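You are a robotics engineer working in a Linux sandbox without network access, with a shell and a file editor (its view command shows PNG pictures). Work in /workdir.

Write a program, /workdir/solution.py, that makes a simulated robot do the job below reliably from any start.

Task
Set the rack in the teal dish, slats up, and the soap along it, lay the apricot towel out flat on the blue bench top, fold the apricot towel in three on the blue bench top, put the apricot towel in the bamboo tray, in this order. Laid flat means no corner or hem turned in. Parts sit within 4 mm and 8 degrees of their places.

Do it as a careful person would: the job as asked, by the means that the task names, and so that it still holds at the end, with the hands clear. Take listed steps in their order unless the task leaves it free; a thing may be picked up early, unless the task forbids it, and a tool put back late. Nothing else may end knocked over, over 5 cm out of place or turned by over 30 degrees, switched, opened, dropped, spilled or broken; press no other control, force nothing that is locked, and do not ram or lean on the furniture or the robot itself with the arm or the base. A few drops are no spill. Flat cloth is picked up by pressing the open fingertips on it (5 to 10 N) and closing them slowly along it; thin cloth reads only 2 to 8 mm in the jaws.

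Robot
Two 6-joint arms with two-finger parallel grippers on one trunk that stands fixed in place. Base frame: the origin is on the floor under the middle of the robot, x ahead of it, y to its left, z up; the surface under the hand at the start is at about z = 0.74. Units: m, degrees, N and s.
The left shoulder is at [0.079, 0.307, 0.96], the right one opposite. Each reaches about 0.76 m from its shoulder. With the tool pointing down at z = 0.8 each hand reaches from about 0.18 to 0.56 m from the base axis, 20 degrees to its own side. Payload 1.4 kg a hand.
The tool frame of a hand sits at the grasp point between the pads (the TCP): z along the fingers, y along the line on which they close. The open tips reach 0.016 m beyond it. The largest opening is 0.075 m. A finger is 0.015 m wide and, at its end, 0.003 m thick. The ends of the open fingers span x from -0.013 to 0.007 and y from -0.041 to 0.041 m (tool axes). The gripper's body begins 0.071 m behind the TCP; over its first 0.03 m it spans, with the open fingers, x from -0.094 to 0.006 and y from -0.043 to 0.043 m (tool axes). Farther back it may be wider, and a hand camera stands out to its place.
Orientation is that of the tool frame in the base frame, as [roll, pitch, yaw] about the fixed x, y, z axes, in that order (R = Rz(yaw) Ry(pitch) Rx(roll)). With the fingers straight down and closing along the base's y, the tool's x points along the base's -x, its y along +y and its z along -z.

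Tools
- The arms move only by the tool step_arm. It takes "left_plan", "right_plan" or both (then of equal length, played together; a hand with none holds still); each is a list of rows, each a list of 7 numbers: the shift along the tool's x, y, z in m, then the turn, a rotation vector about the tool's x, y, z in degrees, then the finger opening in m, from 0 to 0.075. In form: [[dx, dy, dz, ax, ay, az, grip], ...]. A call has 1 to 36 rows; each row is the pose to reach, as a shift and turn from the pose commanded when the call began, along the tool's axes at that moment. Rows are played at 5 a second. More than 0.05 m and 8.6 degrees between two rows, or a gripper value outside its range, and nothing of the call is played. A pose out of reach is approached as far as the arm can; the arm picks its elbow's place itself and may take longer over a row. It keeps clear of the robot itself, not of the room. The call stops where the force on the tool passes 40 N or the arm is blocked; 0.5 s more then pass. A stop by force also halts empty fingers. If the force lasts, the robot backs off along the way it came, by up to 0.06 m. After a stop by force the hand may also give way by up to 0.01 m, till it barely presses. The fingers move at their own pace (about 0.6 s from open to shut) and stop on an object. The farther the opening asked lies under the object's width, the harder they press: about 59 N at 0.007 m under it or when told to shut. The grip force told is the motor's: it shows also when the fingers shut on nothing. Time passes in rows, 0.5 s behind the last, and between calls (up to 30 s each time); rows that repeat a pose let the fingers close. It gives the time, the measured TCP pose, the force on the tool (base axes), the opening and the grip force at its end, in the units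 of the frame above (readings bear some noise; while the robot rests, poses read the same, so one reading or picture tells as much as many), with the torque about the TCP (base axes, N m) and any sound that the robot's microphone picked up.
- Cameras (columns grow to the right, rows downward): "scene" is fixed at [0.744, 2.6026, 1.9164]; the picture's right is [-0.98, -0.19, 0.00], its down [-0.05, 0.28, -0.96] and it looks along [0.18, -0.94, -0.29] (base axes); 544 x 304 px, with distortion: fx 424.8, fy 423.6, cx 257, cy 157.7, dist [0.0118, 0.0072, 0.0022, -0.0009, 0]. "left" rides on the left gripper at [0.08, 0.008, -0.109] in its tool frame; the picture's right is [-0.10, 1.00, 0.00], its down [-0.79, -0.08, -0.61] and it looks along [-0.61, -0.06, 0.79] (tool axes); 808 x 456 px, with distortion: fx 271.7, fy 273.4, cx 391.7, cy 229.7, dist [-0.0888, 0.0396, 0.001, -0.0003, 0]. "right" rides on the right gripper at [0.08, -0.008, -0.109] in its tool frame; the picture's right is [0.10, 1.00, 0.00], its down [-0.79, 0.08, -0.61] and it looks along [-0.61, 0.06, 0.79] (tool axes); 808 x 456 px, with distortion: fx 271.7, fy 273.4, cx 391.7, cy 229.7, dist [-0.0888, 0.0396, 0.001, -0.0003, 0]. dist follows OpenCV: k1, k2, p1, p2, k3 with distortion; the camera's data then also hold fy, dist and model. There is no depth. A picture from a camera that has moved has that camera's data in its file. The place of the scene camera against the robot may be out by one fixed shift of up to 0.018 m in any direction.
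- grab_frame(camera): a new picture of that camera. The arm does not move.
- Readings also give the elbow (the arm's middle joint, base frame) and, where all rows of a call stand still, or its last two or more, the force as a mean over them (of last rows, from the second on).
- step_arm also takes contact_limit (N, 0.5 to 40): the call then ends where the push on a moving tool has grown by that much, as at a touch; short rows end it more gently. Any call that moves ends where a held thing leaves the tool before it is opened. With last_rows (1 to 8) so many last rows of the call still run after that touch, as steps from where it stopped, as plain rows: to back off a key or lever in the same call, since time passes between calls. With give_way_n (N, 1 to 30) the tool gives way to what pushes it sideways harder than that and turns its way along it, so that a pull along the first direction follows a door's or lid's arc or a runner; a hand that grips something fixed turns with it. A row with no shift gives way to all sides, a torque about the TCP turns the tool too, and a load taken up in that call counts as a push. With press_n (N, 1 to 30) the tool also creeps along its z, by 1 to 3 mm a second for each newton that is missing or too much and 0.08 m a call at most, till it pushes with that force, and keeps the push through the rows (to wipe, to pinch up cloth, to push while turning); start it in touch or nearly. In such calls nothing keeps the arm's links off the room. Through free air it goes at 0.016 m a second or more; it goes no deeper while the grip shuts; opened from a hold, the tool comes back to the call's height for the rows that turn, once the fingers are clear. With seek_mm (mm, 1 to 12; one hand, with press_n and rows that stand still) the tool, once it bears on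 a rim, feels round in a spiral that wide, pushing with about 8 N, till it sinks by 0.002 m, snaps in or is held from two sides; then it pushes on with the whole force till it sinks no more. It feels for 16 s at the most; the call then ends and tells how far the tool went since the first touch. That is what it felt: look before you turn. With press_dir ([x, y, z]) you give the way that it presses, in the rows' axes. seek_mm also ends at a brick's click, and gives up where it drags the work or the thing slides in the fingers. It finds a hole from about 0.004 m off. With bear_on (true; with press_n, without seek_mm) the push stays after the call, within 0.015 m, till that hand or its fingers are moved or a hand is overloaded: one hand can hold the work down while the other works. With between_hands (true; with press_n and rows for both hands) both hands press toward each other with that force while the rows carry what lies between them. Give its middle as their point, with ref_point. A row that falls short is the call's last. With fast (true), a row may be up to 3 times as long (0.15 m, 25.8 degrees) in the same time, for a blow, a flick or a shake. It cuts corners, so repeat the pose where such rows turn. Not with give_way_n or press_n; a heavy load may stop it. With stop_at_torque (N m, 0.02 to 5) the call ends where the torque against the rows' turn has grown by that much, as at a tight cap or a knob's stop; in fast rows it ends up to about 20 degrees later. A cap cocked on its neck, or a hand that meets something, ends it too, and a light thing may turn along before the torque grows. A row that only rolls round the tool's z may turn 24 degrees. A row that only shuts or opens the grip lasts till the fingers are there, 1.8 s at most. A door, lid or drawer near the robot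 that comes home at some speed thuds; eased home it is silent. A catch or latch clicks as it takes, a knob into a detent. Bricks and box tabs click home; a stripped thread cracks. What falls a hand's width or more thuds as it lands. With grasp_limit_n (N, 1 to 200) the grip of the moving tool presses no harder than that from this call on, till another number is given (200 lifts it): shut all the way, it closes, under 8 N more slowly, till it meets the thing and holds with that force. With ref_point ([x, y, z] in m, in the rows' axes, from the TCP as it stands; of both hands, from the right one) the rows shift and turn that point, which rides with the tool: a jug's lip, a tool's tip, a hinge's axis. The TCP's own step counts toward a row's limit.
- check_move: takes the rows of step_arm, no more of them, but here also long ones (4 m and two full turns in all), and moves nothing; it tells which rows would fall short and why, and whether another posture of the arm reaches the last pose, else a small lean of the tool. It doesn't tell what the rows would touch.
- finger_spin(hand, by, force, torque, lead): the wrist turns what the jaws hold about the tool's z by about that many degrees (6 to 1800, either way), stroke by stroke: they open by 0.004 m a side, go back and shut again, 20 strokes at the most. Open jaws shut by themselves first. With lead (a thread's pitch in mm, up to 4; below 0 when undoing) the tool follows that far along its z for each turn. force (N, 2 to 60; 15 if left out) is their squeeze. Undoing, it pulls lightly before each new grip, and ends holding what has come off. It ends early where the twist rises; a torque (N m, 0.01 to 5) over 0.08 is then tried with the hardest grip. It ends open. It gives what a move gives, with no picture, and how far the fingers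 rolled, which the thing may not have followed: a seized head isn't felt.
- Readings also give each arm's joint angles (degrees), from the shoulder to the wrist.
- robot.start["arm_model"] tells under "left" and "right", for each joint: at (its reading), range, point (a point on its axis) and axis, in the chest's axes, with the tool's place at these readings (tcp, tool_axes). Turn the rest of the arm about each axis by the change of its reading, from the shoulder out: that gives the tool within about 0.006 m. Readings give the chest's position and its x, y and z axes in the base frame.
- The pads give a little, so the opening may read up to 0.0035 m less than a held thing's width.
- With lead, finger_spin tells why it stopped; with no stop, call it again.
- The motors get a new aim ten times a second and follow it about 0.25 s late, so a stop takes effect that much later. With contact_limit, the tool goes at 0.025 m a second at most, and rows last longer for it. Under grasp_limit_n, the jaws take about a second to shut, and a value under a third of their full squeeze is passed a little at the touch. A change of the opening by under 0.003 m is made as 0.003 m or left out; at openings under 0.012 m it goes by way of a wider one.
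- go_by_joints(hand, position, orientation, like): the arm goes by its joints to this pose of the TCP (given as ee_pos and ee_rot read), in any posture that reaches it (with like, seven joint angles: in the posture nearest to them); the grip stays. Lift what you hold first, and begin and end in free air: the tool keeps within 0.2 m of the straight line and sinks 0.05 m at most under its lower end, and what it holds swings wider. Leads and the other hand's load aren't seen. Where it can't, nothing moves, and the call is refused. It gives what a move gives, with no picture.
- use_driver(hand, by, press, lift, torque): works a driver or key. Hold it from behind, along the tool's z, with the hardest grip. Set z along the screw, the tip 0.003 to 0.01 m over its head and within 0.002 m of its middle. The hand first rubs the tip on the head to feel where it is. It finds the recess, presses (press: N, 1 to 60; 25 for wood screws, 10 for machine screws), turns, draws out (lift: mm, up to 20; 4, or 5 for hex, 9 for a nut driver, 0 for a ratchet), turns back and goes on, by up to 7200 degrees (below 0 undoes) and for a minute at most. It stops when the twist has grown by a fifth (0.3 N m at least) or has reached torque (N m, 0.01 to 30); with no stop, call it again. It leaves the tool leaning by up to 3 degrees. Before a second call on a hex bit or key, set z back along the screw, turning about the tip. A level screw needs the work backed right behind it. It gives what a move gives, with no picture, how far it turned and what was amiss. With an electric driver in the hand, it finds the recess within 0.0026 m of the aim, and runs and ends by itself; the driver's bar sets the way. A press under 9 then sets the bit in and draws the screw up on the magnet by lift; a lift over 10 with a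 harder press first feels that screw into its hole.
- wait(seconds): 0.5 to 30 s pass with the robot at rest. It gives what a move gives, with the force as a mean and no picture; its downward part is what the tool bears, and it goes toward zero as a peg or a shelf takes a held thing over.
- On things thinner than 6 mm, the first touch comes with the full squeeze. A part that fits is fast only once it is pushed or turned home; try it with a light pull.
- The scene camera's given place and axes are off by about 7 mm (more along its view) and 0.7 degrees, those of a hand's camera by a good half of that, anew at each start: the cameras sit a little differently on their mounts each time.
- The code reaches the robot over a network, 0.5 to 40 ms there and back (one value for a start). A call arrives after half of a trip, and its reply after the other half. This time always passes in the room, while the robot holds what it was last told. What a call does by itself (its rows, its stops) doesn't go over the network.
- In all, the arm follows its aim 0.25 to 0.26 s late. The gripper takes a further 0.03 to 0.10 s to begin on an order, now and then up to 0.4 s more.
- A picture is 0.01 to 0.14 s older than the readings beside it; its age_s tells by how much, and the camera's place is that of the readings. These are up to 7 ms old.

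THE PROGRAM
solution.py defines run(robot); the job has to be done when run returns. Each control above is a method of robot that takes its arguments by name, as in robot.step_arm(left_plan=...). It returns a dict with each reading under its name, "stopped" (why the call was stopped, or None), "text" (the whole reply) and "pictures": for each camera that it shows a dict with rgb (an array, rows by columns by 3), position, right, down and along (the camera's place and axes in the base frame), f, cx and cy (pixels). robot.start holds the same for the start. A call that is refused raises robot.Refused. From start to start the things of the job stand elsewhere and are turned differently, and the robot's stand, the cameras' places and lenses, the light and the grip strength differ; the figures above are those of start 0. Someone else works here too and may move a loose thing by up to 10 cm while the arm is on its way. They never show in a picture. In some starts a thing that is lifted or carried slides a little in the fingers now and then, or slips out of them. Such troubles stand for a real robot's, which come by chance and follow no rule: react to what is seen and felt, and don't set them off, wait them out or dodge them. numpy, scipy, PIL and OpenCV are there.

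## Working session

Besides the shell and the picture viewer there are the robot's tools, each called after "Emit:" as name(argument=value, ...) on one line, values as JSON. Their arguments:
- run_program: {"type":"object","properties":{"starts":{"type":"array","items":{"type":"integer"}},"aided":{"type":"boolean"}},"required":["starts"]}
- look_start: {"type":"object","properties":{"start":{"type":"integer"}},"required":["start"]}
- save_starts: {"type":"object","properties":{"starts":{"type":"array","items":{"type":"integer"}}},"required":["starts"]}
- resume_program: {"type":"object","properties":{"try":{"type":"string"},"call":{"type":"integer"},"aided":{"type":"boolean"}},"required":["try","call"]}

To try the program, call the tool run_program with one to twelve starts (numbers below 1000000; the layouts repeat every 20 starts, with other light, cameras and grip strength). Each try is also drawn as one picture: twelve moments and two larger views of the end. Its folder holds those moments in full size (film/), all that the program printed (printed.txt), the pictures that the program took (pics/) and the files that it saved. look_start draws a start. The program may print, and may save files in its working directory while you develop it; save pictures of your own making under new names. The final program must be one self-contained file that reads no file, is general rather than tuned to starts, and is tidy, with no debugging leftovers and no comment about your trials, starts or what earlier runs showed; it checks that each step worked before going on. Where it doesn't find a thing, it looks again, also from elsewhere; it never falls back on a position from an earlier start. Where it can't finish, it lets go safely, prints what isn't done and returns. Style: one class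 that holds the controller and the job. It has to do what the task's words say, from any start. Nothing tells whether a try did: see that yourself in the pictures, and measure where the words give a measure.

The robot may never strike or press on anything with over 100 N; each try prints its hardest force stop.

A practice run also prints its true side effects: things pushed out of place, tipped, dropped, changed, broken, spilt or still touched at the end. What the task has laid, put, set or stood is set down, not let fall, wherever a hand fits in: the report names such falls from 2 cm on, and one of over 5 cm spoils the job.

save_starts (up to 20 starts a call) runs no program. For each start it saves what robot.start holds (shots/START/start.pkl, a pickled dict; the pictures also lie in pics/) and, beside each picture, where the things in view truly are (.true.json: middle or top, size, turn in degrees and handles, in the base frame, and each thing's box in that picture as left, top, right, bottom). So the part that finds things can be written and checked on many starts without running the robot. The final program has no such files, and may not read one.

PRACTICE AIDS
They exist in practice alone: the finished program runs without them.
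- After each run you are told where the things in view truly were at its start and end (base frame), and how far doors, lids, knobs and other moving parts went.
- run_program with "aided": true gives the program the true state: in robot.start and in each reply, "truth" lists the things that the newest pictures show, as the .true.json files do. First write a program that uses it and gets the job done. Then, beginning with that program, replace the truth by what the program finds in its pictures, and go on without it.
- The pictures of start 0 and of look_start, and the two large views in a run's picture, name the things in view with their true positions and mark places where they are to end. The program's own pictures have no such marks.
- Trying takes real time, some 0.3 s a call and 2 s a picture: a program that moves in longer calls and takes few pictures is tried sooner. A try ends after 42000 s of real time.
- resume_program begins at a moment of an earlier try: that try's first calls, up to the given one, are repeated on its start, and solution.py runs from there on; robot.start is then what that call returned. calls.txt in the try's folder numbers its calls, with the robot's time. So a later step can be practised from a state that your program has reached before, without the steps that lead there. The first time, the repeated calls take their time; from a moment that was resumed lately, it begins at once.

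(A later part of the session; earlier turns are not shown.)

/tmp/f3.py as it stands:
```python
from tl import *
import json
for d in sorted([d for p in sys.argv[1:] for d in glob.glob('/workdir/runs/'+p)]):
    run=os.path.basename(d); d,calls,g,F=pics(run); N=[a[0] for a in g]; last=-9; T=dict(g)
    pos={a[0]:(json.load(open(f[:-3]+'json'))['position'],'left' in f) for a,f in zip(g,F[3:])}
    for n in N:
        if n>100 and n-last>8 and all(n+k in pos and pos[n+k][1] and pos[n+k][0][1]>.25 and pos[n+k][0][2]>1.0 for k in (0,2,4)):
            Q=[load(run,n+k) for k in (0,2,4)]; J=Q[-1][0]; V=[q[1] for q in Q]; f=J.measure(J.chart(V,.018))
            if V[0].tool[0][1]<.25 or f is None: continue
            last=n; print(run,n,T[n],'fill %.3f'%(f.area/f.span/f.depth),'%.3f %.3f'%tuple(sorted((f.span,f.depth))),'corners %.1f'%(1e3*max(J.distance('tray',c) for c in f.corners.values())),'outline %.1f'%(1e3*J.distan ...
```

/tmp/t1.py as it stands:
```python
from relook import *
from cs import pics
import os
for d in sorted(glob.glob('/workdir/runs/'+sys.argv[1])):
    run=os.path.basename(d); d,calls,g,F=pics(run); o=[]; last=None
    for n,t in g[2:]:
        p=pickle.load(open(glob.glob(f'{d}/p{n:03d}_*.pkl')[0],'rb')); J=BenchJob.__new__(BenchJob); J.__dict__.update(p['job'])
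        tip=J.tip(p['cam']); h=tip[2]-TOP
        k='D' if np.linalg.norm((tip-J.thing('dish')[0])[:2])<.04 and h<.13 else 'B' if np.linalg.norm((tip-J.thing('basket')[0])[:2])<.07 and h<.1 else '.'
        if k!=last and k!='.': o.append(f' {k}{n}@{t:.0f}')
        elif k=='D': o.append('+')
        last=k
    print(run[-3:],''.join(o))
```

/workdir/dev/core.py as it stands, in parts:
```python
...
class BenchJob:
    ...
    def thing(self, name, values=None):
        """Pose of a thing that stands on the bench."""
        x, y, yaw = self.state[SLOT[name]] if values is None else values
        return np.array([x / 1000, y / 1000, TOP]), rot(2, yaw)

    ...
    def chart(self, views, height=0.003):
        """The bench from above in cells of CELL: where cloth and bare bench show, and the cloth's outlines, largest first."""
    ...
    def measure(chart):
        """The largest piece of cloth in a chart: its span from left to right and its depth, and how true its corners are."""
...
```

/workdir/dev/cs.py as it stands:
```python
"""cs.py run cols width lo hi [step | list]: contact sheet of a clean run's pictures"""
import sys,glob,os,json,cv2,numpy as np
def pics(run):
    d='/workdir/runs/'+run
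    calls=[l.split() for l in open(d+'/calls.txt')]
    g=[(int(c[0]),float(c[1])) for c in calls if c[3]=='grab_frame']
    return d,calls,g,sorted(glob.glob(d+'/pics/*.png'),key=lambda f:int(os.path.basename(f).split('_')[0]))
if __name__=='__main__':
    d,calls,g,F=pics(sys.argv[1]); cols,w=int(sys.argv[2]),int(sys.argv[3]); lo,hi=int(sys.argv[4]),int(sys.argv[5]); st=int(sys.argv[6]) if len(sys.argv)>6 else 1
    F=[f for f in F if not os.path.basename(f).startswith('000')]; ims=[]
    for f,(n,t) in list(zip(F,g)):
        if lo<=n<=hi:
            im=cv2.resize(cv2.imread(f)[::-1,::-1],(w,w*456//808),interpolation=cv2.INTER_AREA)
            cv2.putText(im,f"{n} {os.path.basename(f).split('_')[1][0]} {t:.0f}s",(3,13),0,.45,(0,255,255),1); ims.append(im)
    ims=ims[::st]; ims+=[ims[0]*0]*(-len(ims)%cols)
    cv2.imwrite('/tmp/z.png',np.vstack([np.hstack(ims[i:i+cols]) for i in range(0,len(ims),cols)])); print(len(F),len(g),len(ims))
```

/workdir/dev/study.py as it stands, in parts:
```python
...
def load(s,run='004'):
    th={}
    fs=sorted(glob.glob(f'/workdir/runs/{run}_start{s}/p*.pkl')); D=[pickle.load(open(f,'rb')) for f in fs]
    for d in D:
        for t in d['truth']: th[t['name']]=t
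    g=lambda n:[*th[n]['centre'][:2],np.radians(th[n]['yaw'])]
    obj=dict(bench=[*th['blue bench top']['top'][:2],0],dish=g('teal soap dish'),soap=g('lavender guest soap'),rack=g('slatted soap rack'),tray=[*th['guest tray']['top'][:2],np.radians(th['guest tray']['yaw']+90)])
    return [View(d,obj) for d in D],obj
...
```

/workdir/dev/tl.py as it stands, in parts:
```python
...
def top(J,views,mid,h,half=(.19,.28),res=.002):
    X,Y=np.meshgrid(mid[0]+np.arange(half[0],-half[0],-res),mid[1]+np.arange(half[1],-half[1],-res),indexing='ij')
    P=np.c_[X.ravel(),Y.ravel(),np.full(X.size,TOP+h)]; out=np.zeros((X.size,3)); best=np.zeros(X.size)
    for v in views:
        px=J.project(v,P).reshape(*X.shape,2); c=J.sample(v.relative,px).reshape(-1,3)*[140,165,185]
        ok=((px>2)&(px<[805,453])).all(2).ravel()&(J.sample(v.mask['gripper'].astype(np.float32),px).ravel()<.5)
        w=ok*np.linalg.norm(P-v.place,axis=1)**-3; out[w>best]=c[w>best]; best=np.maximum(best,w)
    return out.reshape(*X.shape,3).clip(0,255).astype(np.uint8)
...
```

```bash
cd /workdir/dev; export PYTHONPATH=$PYTHONPATH:.:/tmp; python3 /tmp/f3.py '058_start618'; cat > /tmp/c1.py <<'P'
from tl import *
run=sys.argv[1]; rows=[]
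for n in map(int,sys.argv[2:]):
    Q=[load(run,n+k) for k in (0,2,4)]; J=Q[-1][0]; V=[q[1] for q in Q]; ch=J.chart(V,.018); f=J.measure(ch); mid=J.thing('tray')[0]
    ims=[]
    for vs in ([V[0]],[V[1]],[V[2]],V):
        im=np.ascontiguousarray(top(J,vs,mid,.018,half=(.15,.21),res=.001)[...,::-1]); c=J.chart(vs,.018)
        for o in c.outlines:
            cv2.polylines(im,[np.c_[(mid[1]+.21-o[:,1])*1000,(mid[0]+.15-o[:,0])*1000].astype(np.int32)],True,(255,0,0),1)
        ims.append(im[:300,:420])
    rows.append(np.hstack(ims))
cv2.imwrite('/tmp/z.png',np.vstack(rows))
P
python3 /tmp/c1.py 058_start618 415 796 1105
```

```text
058_start618 413 707.2 fill 0.887 0.161 0.274 corners -18.6 outline -14.8
058_start618 794 1453.7 fill 0.821 0.145 0.268 corners -10.6 outline -9.5
058_start618 1103 2052.3 fill 0.811 0.160 0.272 corners -18.6 outline -8.9
```

View /tmp/z.png

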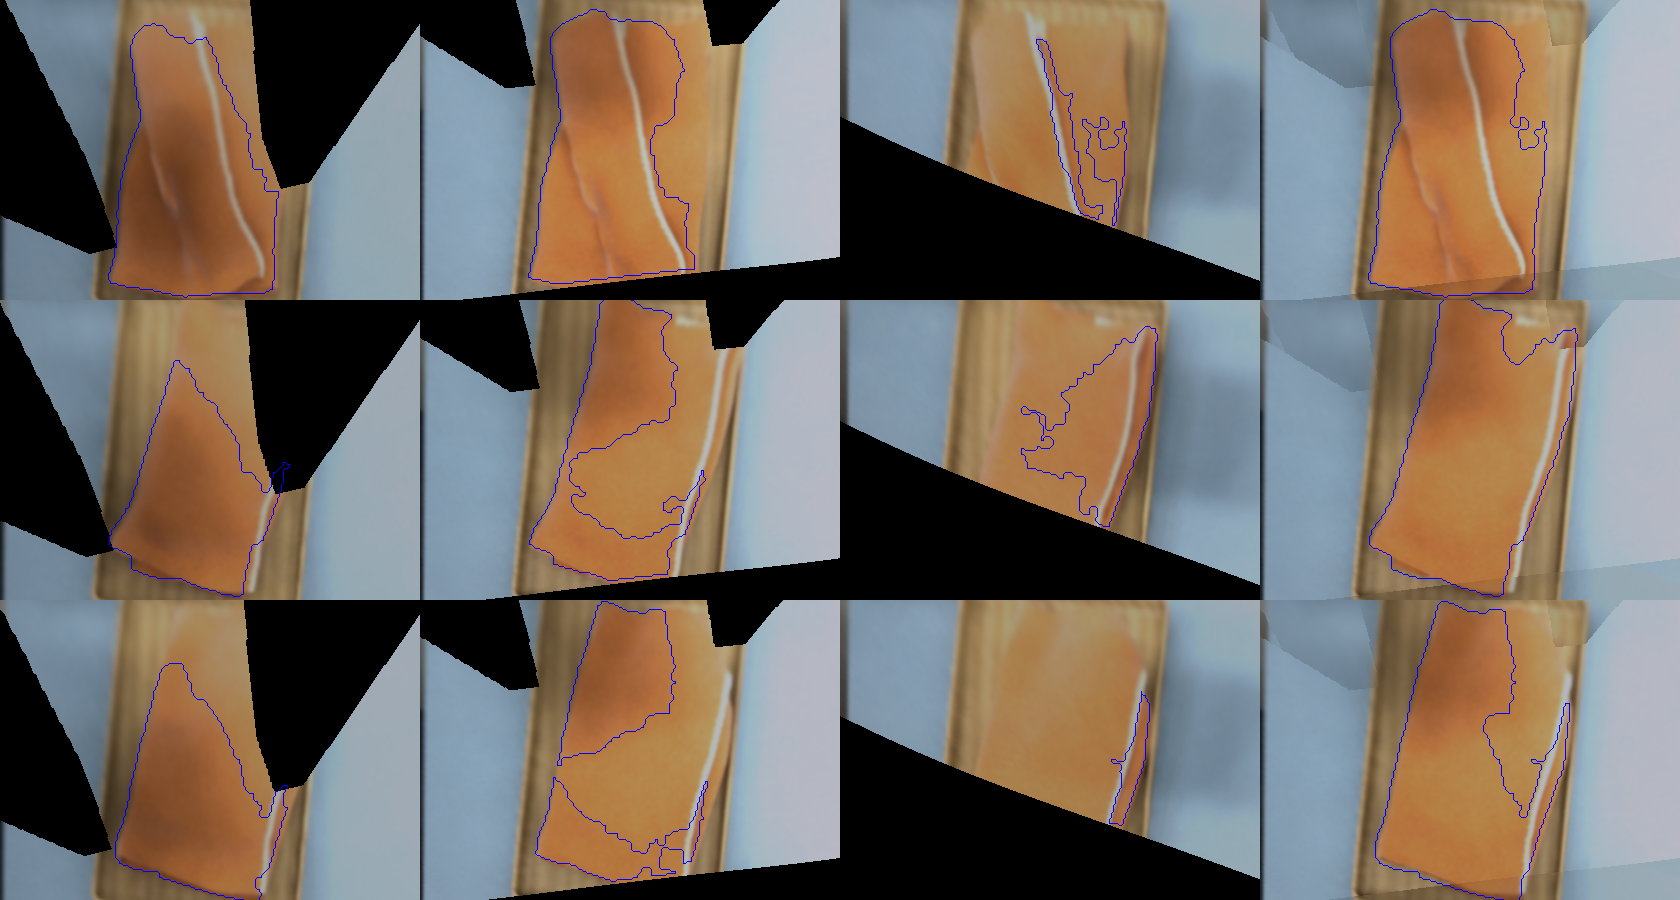

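```bash
cd /workdir/dev; export PYTHONPATH=$PYTHONPATH:.:/tmp; (python3 rp.py '058_start60*' ; python3 rp.py '058_start61[16]') > /tmp/rp.log 2>&1; cat /tmp/rp.log; python3 /tmp/f3.py '058_*'; ls ../runs/052_start556/p*.pkl | wc -l;  ls ../runs/050_start*/p100*.pkl | wc -l; cat /tmp/v2.py
```

```text
058_start600 [ 0.387 -0.088  0.74 ] [0.475 0.483 0.74 ]
058_start601 [ 0.314 -0.018  0.74 ] [0.428 0.549 0.74 ]
058_start602 [ 0.273 -0.082  0.74 ] [0.366 0.482 0.74 ]
058_start603 [ 0.343 -0.04   0.74 ] [0.42 0.46 0.74]
058_start604 [ 0.315 -0.145  0.74 ] [0.41  0.398 0.74 ]
058_start605 [0.451 0.02  0.74 ] [0.528 0.516 0.74 ]
058_start606 [ 0.332 -0.116  0.74 ] [0.435 0.385 0.74 ]
058_start607 [ 0.422 -0.029  0.74 ] [0.538 0.459 0.74 ]
058_start608 [ 0.412 -0.126  0.74 ] [0.533 0.362 0.74 ]
058_start611 [0.422 0.08  0.74 ] [0.52 0.62 0.74]
058_start616 [0.419 0.072 0.74 ] [0.507 0.531 0.74 ]
058_start600 282 448.5 fill 0.957 0.153 0.278 corners -24.0 outline -12.8
058_start601 359 622.0 fill 0.972 0.152 0.280 corners -2.6 outline -2.6
058_start602 290 455.9 fill 0.929 0.160 0.274 corners -19.8 outline -3.3
058_start603 537 1003.4 fill 0.973 0.155 0.272 corners -23.6 outline -16.2
058_start604 283 466.6 fill 0.955 0.165 0.264 corners -11.8 outline -9.1
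058_start605 367 627.9 fill 0.950 0.151 0.287 corners -13.7 outline -1.9
058_start606 331 579.1 fill 0.959 0.154 0.276 corners 21.6 outline 23.5
058_start606 584 1060.4 fill 0.917 0.162 0.286 corners -8.9 outline -5.0
058_start607 352 586.4 fill 0.936 0.164 0.270 corners -18.5 outline -14.2
058_start608 249 402.9 fill 0.746 0.178 0.385 corners 526.4 outline 526.4
058_start608 303 519.9 fill 0.937 0.164 0.268 corners -24.2 outline -4.5
058_start611 309 477.9 fill 0.973 0.150 0.274 corners -13.1 outline -11.7
058_start616 340 533.0 fill 0.984 0.151 0.272 corners -14.5 outline -14.4
058_start618 413 707.2 fill 0.887 0.161 0.274 corners -18.6 outline -14.8
058_start618 794 1453.7 fill 0.821 0.145 0.268 corners -10.6 outline -9.5
058_start618 1103 2052.3 fill 0.811 0.160 0.272 corners -18.6 outline -8.9
128
3
from tl import *
ims=[]
for d in sorted(glob.glob('/workdir/runs/'+sys.argv[1])):
    run=os.path.basename(d); d,calls,g,F=pics(run); N=[a[0] for a in g]; last=-9
    pos={a[0]:(json.load(open(f[:-3]+'json'))['position'],'left' in f) for a,f in zip(g,F[3:])} if (json:=__import__('json')) else 0
    for n in N:
        if n>100 and n-last>8 and all(n+k in pos and pos[n+k][1] and pos[n+k][0][1]>.25 and pos[n+k][0][2]>1.0 for k in (0,2,4)):
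            Q=[load(run,n+k) for k in (0,2,4)]; J=Q[-1][0]; V=[q[1] for q in Q]; f=J.measure(J.chart(V,.018))
            if V[0].tool[0][1]<.25 or f is None: continue
            last=n; o=max(J.distance('tray',c) for c in f.corners.values()); p,R=J.thing('tray'); R=rot(2,wrap(heading(R[:,0]),180))
            im=np.ascontiguousarray(top(J,V,p,.018,(.19,.15),.001)[...,::-1]); e=(f.middle-p)@R
            cv2.putText(im,f'{run[-3:]} {n} {f.span:.3f} {f.depth:.3f} out {o*1e3:.0f}',(3,13),0,.45,(0,0,0),1)
            cv2.putText(im,f'off {e[0]*1e3:.0f} {e[1]*1e3:.0f} yaw {wrap(heading(f.ahead)-heading(R[:,0]),90):.0f}',(3,372),0,.45,(0,0,0),1); ims.append(im[:380,:300])
ims+=[ims[0]*0]*(-len(ims)%6); cv2.imwrite('/tmp/z.png',np.vstack([np.hstack(ims[i:i+6]) for i in range(0,len(ims),6)]))
```

```bash
cd /workdir/dev; export PYTHONPATH=$PYTHONPATH:.:/tmp; python3 /tmp/v2.py '058_*'
```

```text
(no output)
```

View /tmp/z.png

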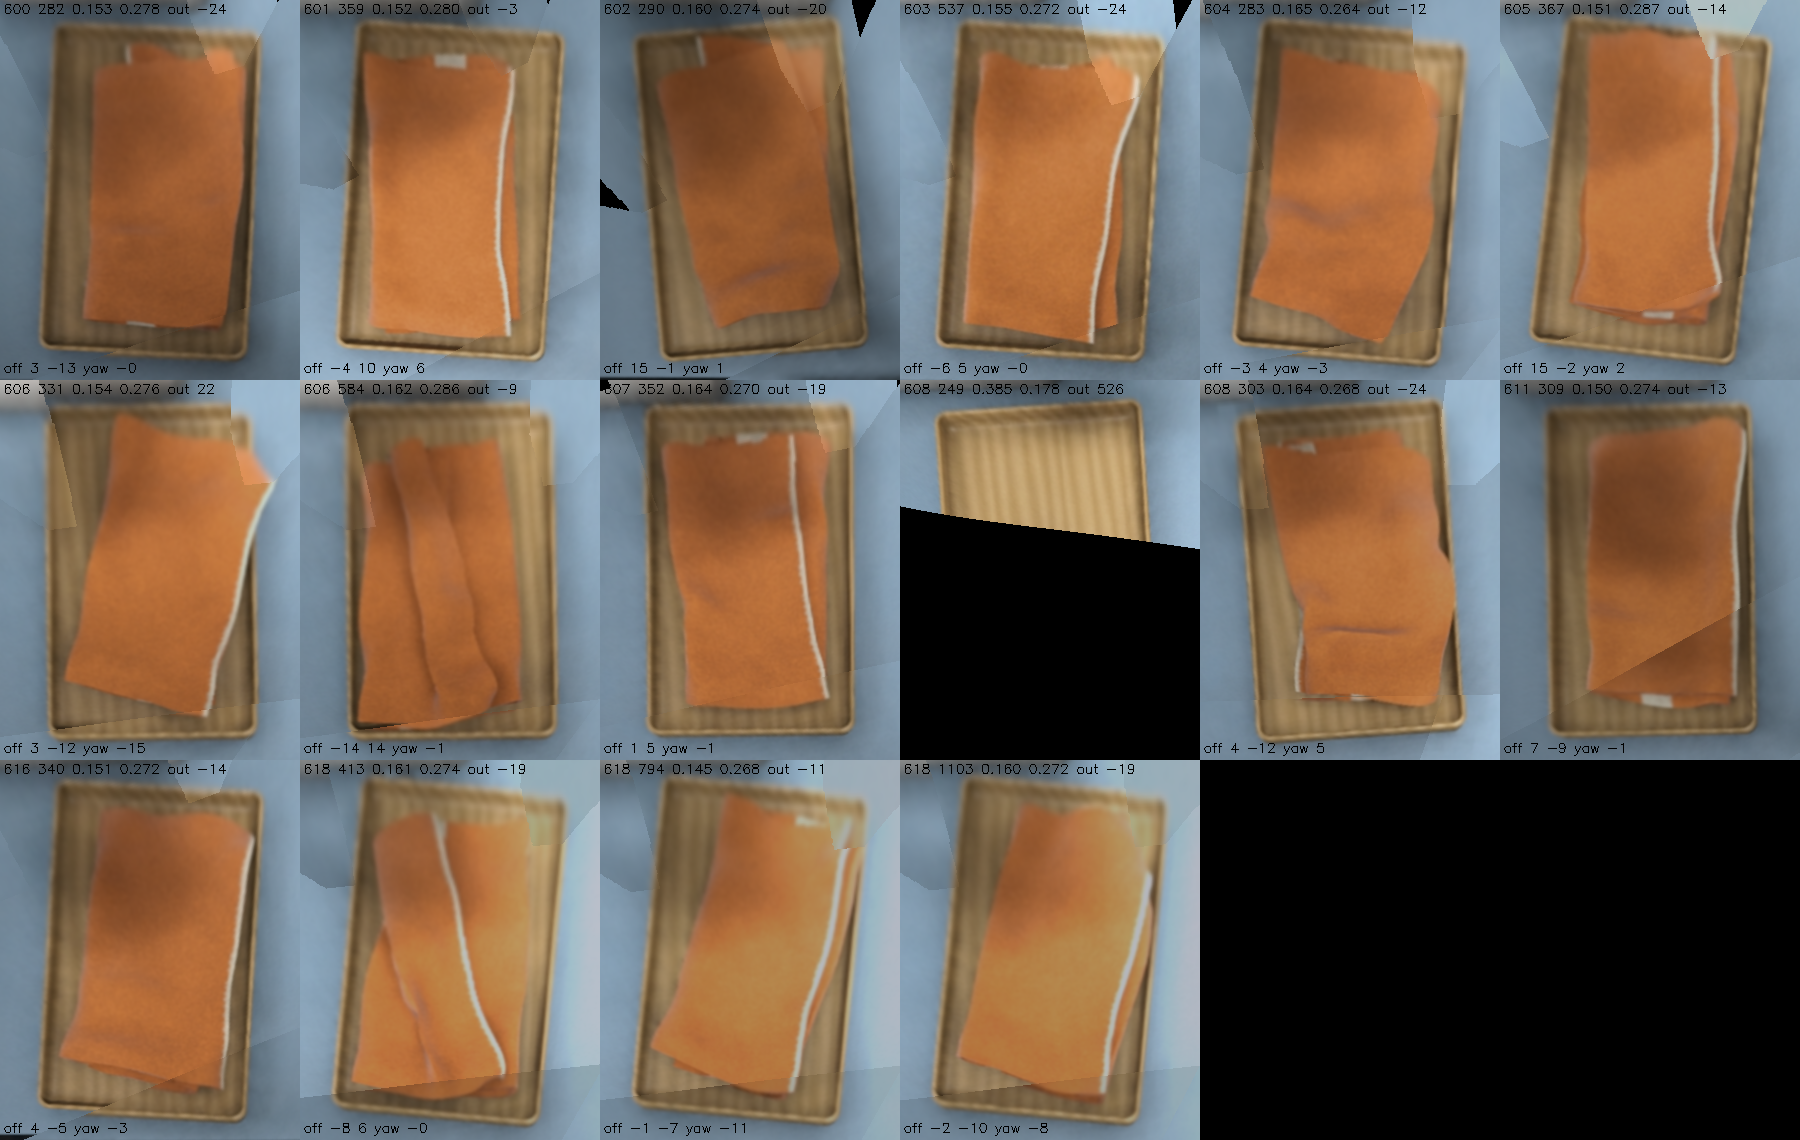

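```bash
cd /workdir/dev; export PYTHONPATH=$PYTHONPATH:.:/tmp; python3 tl.py '058_start60[2-8]'; cp /tmp/z0.png /tmp/za.png
cat > /tmp/c2.py <<'P'
from tl import *
run=sys.argv[1]; rows=[]
for n in map(int,sys.argv[2:]):
    ims=[]
    for k in (0,2,4):
        J,v,_=load(run,n+k); r,g,b=np.moveaxis(v.relative,2,0); blue=np.log(b/g); red=np.log(r/g)
        clip=v.mask['wood or towel']
        a=cv2.applyColorMap(np.clip((-blue-.2)/.6*255,0,255).astype(np.uint8),cv2.COLORMAP_JET)
        raw=v.picture['rgb'][...,::-1].copy(); m=raw.copy(); m[clip]=(255,0,0); m[v.mask['towel']]=(0,200,0)
        ims.append(np.hstack([x[::-1,::-1][:,150:700] for x in (raw,a,m)]))
    rows+=ims
cv2.imwrite('/tmp/z.png',np.vstack(rows))
P
python3 /tmp/c2.py 058_start618 1103
```

```text
058_start602
   176 226s span 0.397 depth 0.165 fill 0.70 folded False
   227 328s share 0.983 span 0.434 depth 0.279 diag 0.509 curl 0.003 flat True
   263 394s span 0.282 depth 0.158 fill 0.96 folded True
058_start603
   167 240s share 0.548 span 0.392 depth 0.241 diag 0.400 curl 0.005 flat False
   218 351s share 0.950 span 0.432 depth 0.268 diag 0.506 curl 0.002 flat True
   246 413s share 0.941 span 0.433 depth 0.269 diag 0.500 curl 0.001 flat True
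   274 472s share 0.946 span 0.431 depth 0.269 diag 0.502 curl 0.001 flat True
   302 530s share 0.943 span 0.430 depth 0.267 diag 0.499 curl 0.003 flat True
   349 619s share 0.937 span 0.430 depth 0.268 diag 0.498 curl 0.001 flat False
   377 680s share 0.935 span 0.427 depth 0.267 diag 0.500 curl 0.000 flat False
   404 736s share 0.932 span 0.431 depth 0.266 diag 0.498 curl 0.002 flat False
   432 792s share 0.939 span 0.428 depth 0.269 diag 0.501 curl 0.003 flat False
   478 887s share 0.943 span 0.429 depth 0.265 diag 0.501 curl 0.001 flat True
   513 954s span 0.283 depth 0.156 fill 0.96 folded True
058_start604
   174 251s share 0.671 span 0.397 depth 0.228 diag 0.394 curl 0.012 flat False
   220 342s share 0.976 span 0.428 depth 0.272 diag 0.504 curl 0.002 flat True
   256 406s span 0.284 depth 0.169 fill 0.94 folded True
058_start605
   247 387s share 0.905 span 0.429 depth 0.261 diag 0.493 curl 0.003 flat False
   275 453s share 0.960 span 0.440 depth 0.265 diag 0.502 curl 0.011 flat False
   303 509s share 0.979 span 0.440 depth 0.276 diag 0.500 curl 0.003 flat True
   343 578s span 0.286 depth 0.164 fill 0.95 folded True
058_start606
   144 185s span 0.444 depth 0.104 fill 0.92 folded False
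   190 279s share 0.839 span 0.422 depth 0.262 diag 0.468 curl 0.001 flat False
   226 361s share 0.870 span 0.437 depth 0.259 diag 0.471 curl 0.002 flat False
   273 468s share 0.975 span 0.429 depth 0.281 diag 0.502 curl 0.001 flat True
   308 533s span 0.286 depth 0.154 fill 0.95 folded True
   333 580s TRAY span 0.155 depth 0.276 fill 0.96 folded True out 0.022
   337 585s span 0.183 depth 0.275 fill 0.93 folded True
   525 946s share 0.975 span 0.431 depth 0.268 diag 0.500 curl 0.004 flat True
   560 1012s span 0.287 depth 0.168 fill 0.94 folded True
058_start607
   219 321s share 0.668 span 0.390 depth 0.228 diag 0.409 curl 0.015 flat False
   264 418s share 0.964 span 0.430 depth 0.284 diag 0.498 curl 0.001 flat True
   292 473s share 0.986 span 0.436 depth 0.281 diag 0.507 curl 0.002 flat True
   329 539s span 0.286 depth 0.167 fill 0.94 folded True
058_start608
   178 262s share 0.685 span 0.429 depth 0.203 diag 0.450 curl 0.010 flat False
   232 379s share 0.978 span 0.431 depth 0.271 diag 0.497 curl 0.002 flat True
   251 404s TRAY span 0.361 depth 0.149 fill 0.78 folded False out 0.479
   272 446s span 0.278 depth 0.160 fill 0.97 folded True
```

View /tmp/z.png

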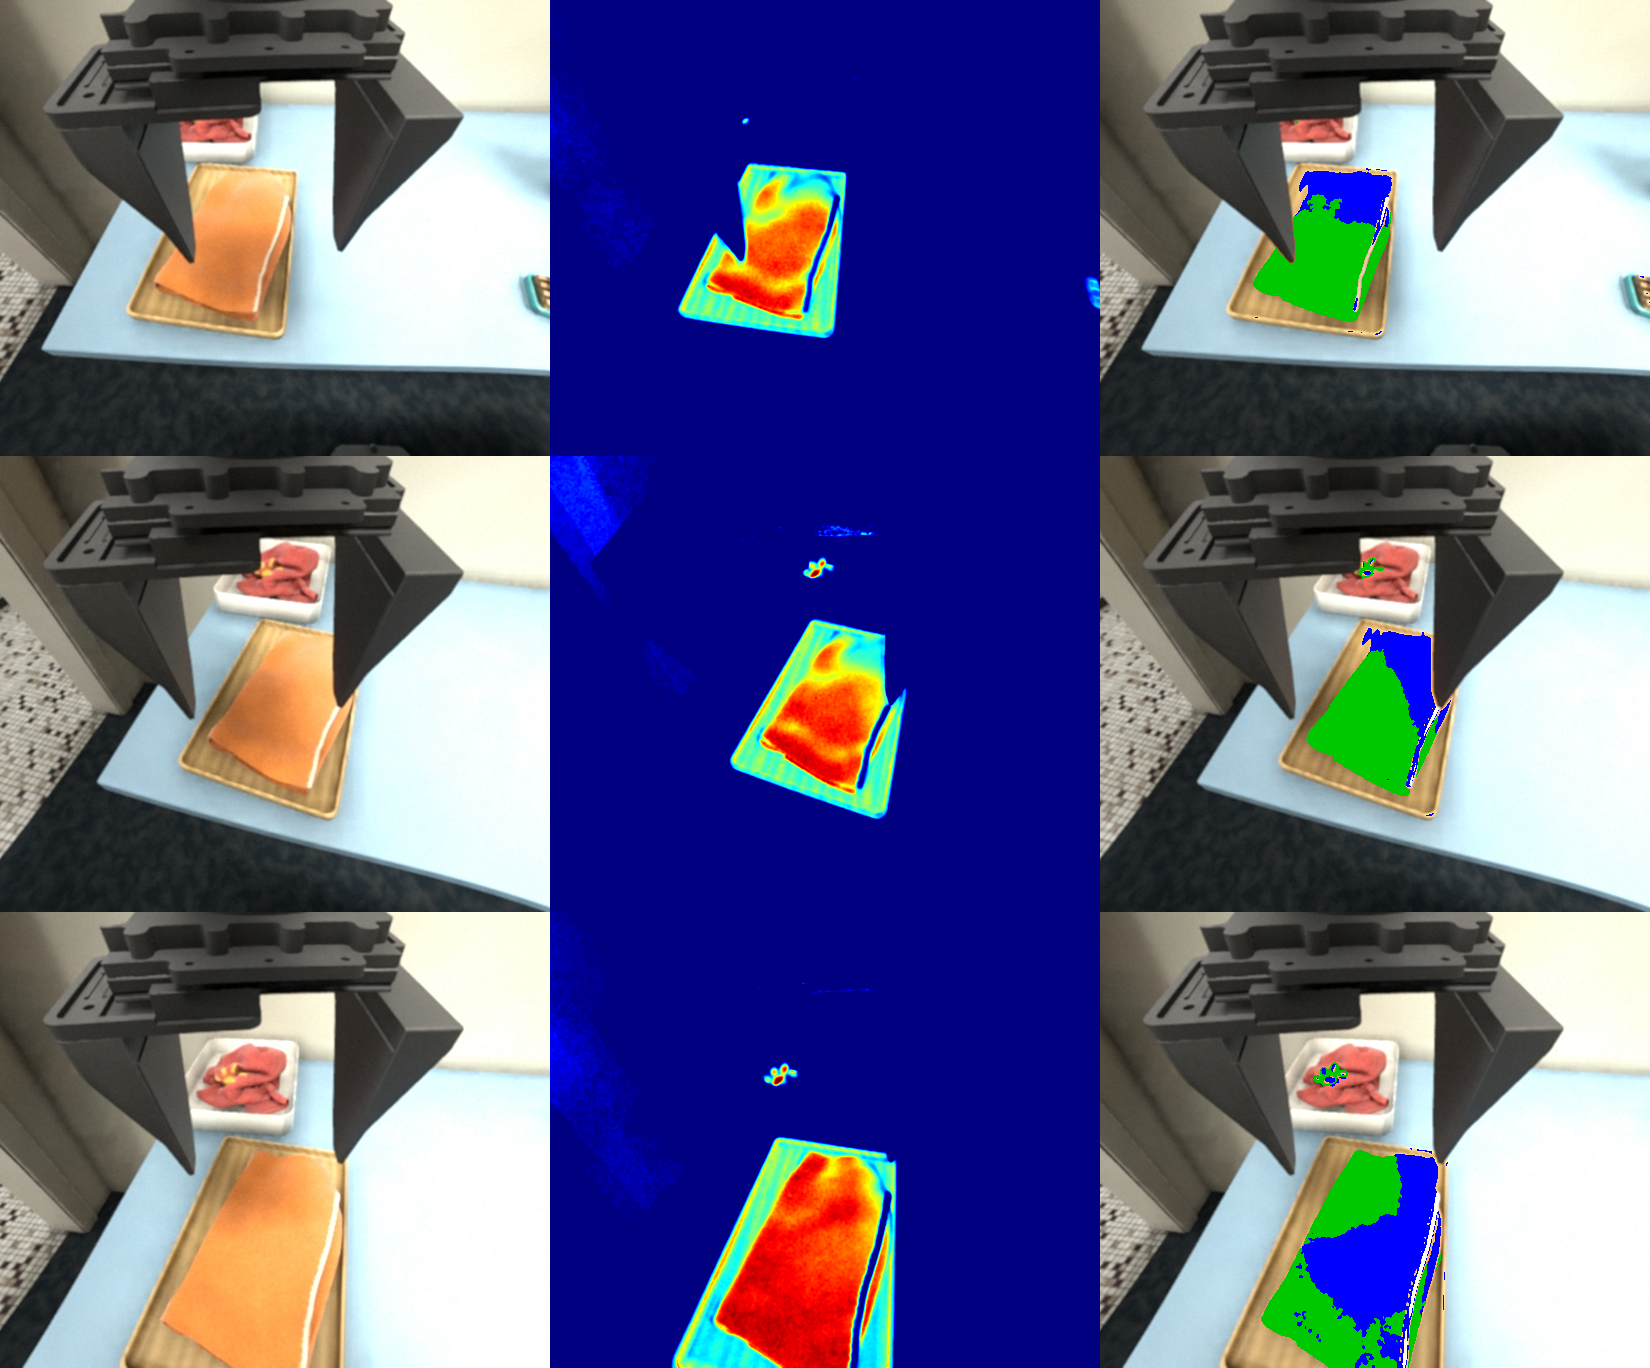

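View /tmp/za.png

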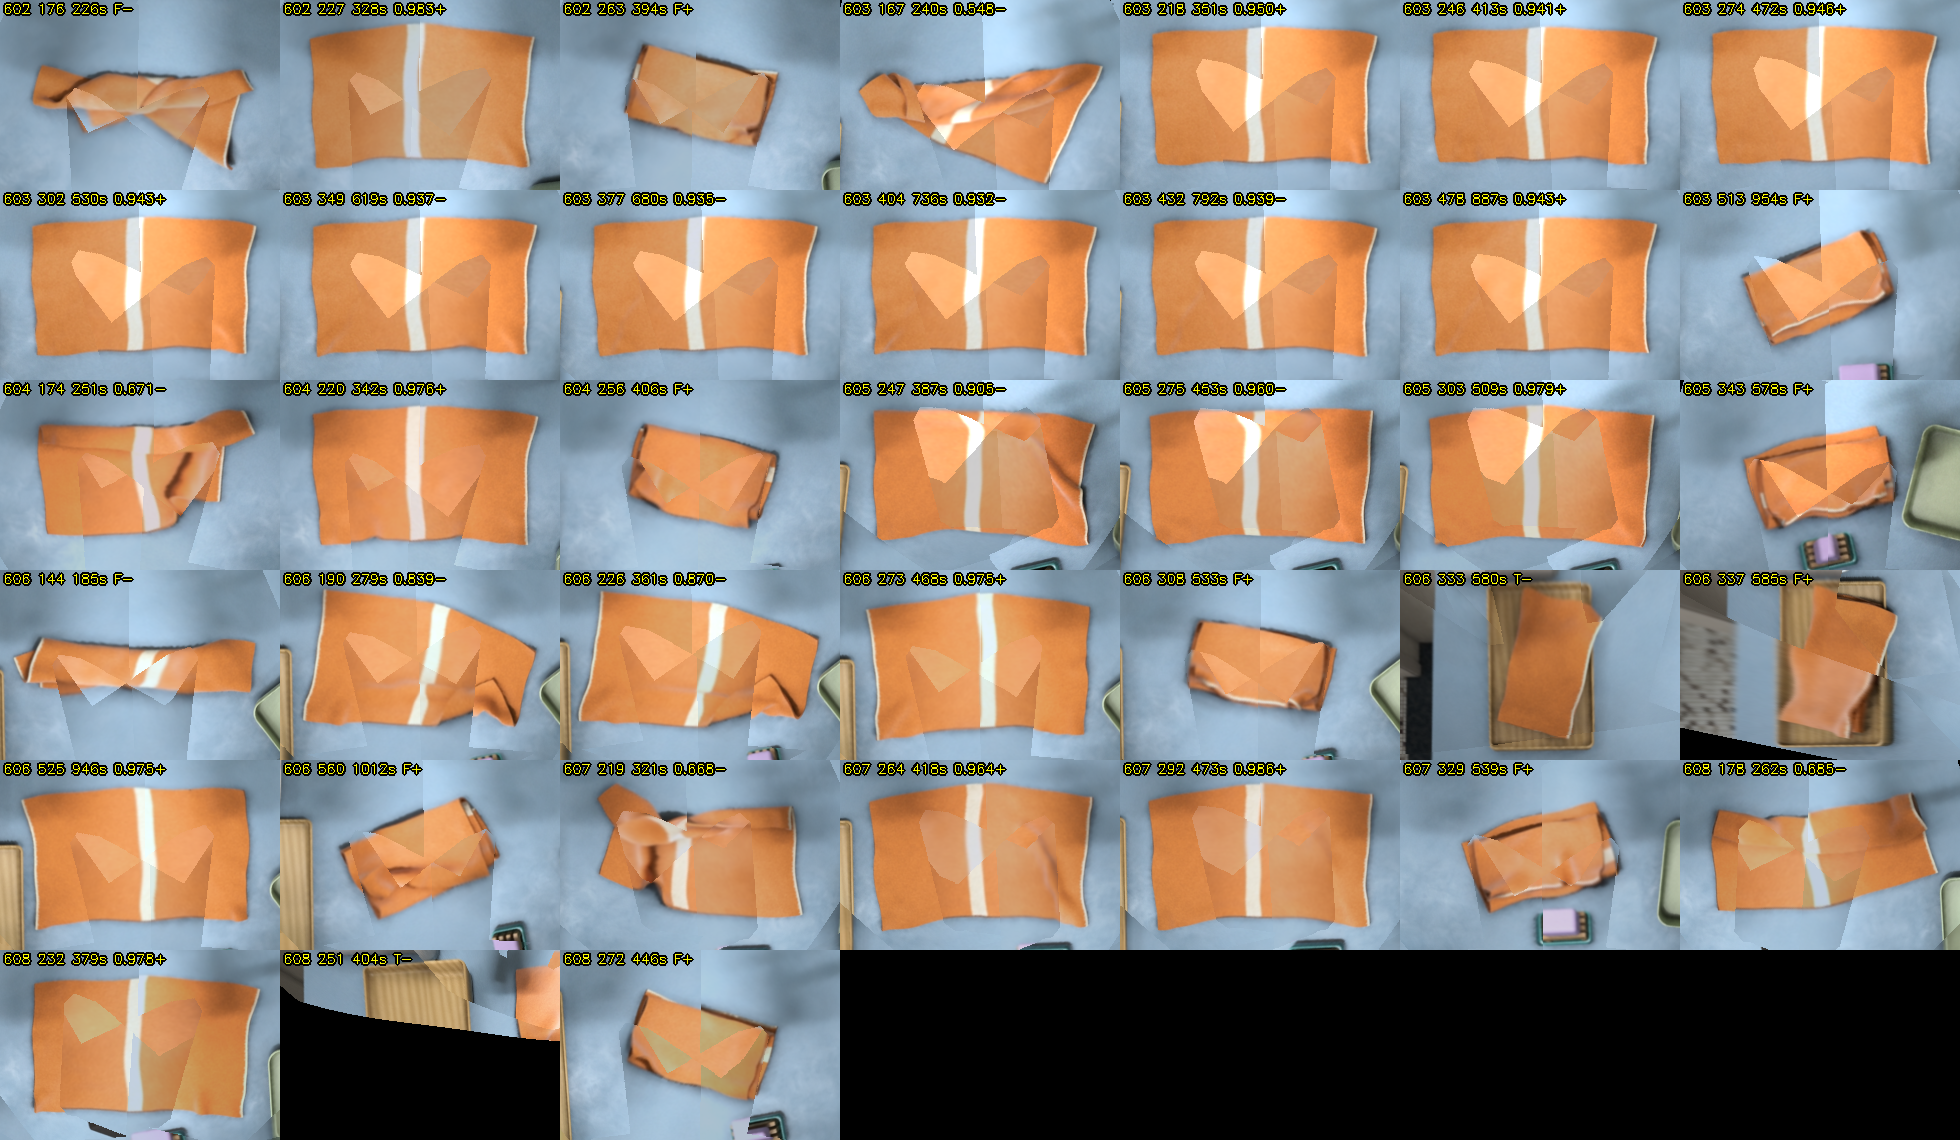

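```bash
cd /workdir/dev; export PYTHONPATH=$PYTHONPATH:.:/tmp; python3 /tmp/t1.py '058_*'; cat /tmp/s1.py; python3 /tmp/s1.py 058_start605 0 500
```

```text
600  D24@25++++++ D61@61+++ B76@75 D225@337 D288@454
601  D25@24+++++++ D77@72+++++ B107@96 D307@515 D365@629
602  D24@25+++++++++ D100@90+++ B116@105 D234@338 D296@461
603  D28@28++++ D60@59+++ B78@75 D484@893 D543@1010
604  D23@24++++ D55@51+++++++ B90@80 D227@352 D289@473
605  D27@26++++ D64@61+++ B82@78 D310@519 D373@634+++++++++
606  D27@26+++ D58@53+++++ B85@73 D279@476 D531@954 D590@1065
607  D28@29++++++++++++ D100@95+++ B113@108 D298@480 D358@592
608  D38@38+++ D63@68+++++++ B98@99 D239@389 D309@525
611  D28@28+++++ D66@59+++++++++ B118@101 D255@364 D315@485
616  D21@22+++ D71@64++++ D107@98+++ B127@115 D288@431 D346@539
618  D25@26+++ D59@55++++ B79@71 D135@161 D360@601 D741@1345 D1051@1947 D1263@2351
from relook import *
from cs import pics
import os
np.set_printoptions(precision=1,suppress=True)
run=sys.argv[1]; d,calls,g,F=pics(run)
for n,t in g[2:]:
    if not int(sys.argv[2])<=n<=int(sys.argv[3]): continue
    p=pickle.load(open(glob.glob(f'{d}/p{n:03d}_*.pkl')[0],'rb')); J=BenchJob.__new__(BenchJob); J.__dict__.update(p['job'])
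    tip=J.tip(p['cam'])
    if np.linalg.norm((tip-J.thing('dish')[0])[:2])>.04 or tip[2]>TOP+.13: continue
    J,v,_=load(run,n); P,A=J.thing('dish'); o=[]
    for name in ('rack','soap'):
        if name=='rack':
            m=J.track(v,'rack',J.place_of('rack'),[12,12,1,1,1,8],v.mask['bench']|v.mask['dish'],margin=24); s=m and m.pose
        else: s=J.part_seen(v,name)
        o.append(None if not s else '%s %s tw %.1f tilt %.0f'%(name,(s[0]-at(P,SEAT[name]))@A*1e3,wrap(heading(s[1][:,0])-heading(A[:,0]),180),np.degrees(np.arccos(min(1,s[1][2,2])))))
    print(n,t,p['cam'][0],'h %.0f'%((tip[2]-TOP)*1e3),'dir %.0f'%wrap(heading(v.tool[1][:,1])-90-heading(A[:,0])),'dish' in v.seen,*o)
27 26.4 r h 57 dir 179 True None soap [-134.3   -3.3  -29.7] tw -73.9 tilt 35
29 27.4 r h 36 dir -180 True rack [-13.5  -7.1   0.4] tw 0.8 tilt 1 None
40 34.9 r h 21 dir -180 True rack [-1.7 -2.7  2.8] tw 1.2 tilt 2 None
45 37.8 r h 20 dir -179 True rack [-1.3 -1.1  2.7] tw 0.9 tilt 1 None
48 41.2 r h 62 dir -179 True rack [-1.8 -1.2  0.9] tw -0.8 tilt 0 soap [-118.4   -2.6  -24.3] tw 71.4 tilt 0
64 61.3 l h 56 dir -0 True rack [-3.8 -0.9  0.2] tw -0.8 tilt 0 soap [-3.5  2.  12.9] tw -0.1 tilt 11
67 63.0 l h 49 dir 0 True rack [-4.4 -1.   0.1] tw -0.9 tilt 0 soap [-2.3 -2.   6.2] tw -0.5 tilt 8
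75 68.2 l h 41 dir 1 True rack [-4.6 -1.   0. ] tw -0.9 tilt 0 soap [-0.3 -0.5  0.1] tw 0.2 tilt 0
78 71.5 l h 83 dir 1 True rack [-3.5 -0.5  0.2] tw 0.1 tilt 0 soap [-0.5 -0.7  0.2] tw 0.2 tilt 0
310 519.2 l h 88 dir -0 True rack [-3.1 -0.7  0.1] tw 0.1 tilt 0 soap [-0.4 -0.5  0. ] tw 1.0 tilt 0
373 634.2 l h 90 dir 0 True rack [-3.  -0.7  0.2] tw -0.6 tilt 0 soap [-4.8 -4.  -0. ] tw -3.3 tilt 0
375 635.2 l h 105 dir -0 True rack [-3.2 -1.2  0.2] tw -0.8 tilt 0 soap [-4.8 -4.5  0. ] tw -3.6 tilt 0
377 636.2 l h 83 dir -0 True rack [-3.1 -1.1  0. ] tw -0.8 tilt 0 soap [-5.1 -4.4 -0. ] tw -3.6 tilt 0
380 638.9 l h 70 dir -3 True rack [-4.1 -1.1  0.2] tw -1.1 tilt 0 soap [-5.2 -4.4 -0. ] tw -3.6 tilt 0
393 650.8 l h 46 dir 0 True rack [-4.4 -0.8  0. ] tw -0.7 tilt 0 soap [-3.6 -3.2  4.7] tw 0.6 tilt 6
396 652.4 l h 53 dir 0 True rack [-4.2 -0.8  0.2] tw -0.8 tilt 0 soap [-2.3  2.   7.3] tw -0.2 tilt 10
400 654.6 l h 43 dir 0 True rack [-4.4 -1.  -0. ] tw -0.9 tilt 0 soap [0.2 1.  0.1] tw -0.3 tilt 0
405 657.6 l h 41 dir 0 True rack [-4.5 -1.  -0. ] tw -1.0 tilt 0 soap [-1.9  0.8  0.1] tw -0.2 tilt 0
409 659.9 l h 41 dir 0 True rack [-4.7 -1.   0. ] tw -1.0 tilt 0 soap [ 0.1 -1.1  0. ] tw -0.1 tilt 0
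412 663.8 l h 84 dir 0 True rack [-3.4 -0.5  0.2] tw -0.2 tilt 0 soap [-0.2 -1.   0.1] tw 0.1 tilt 0
```

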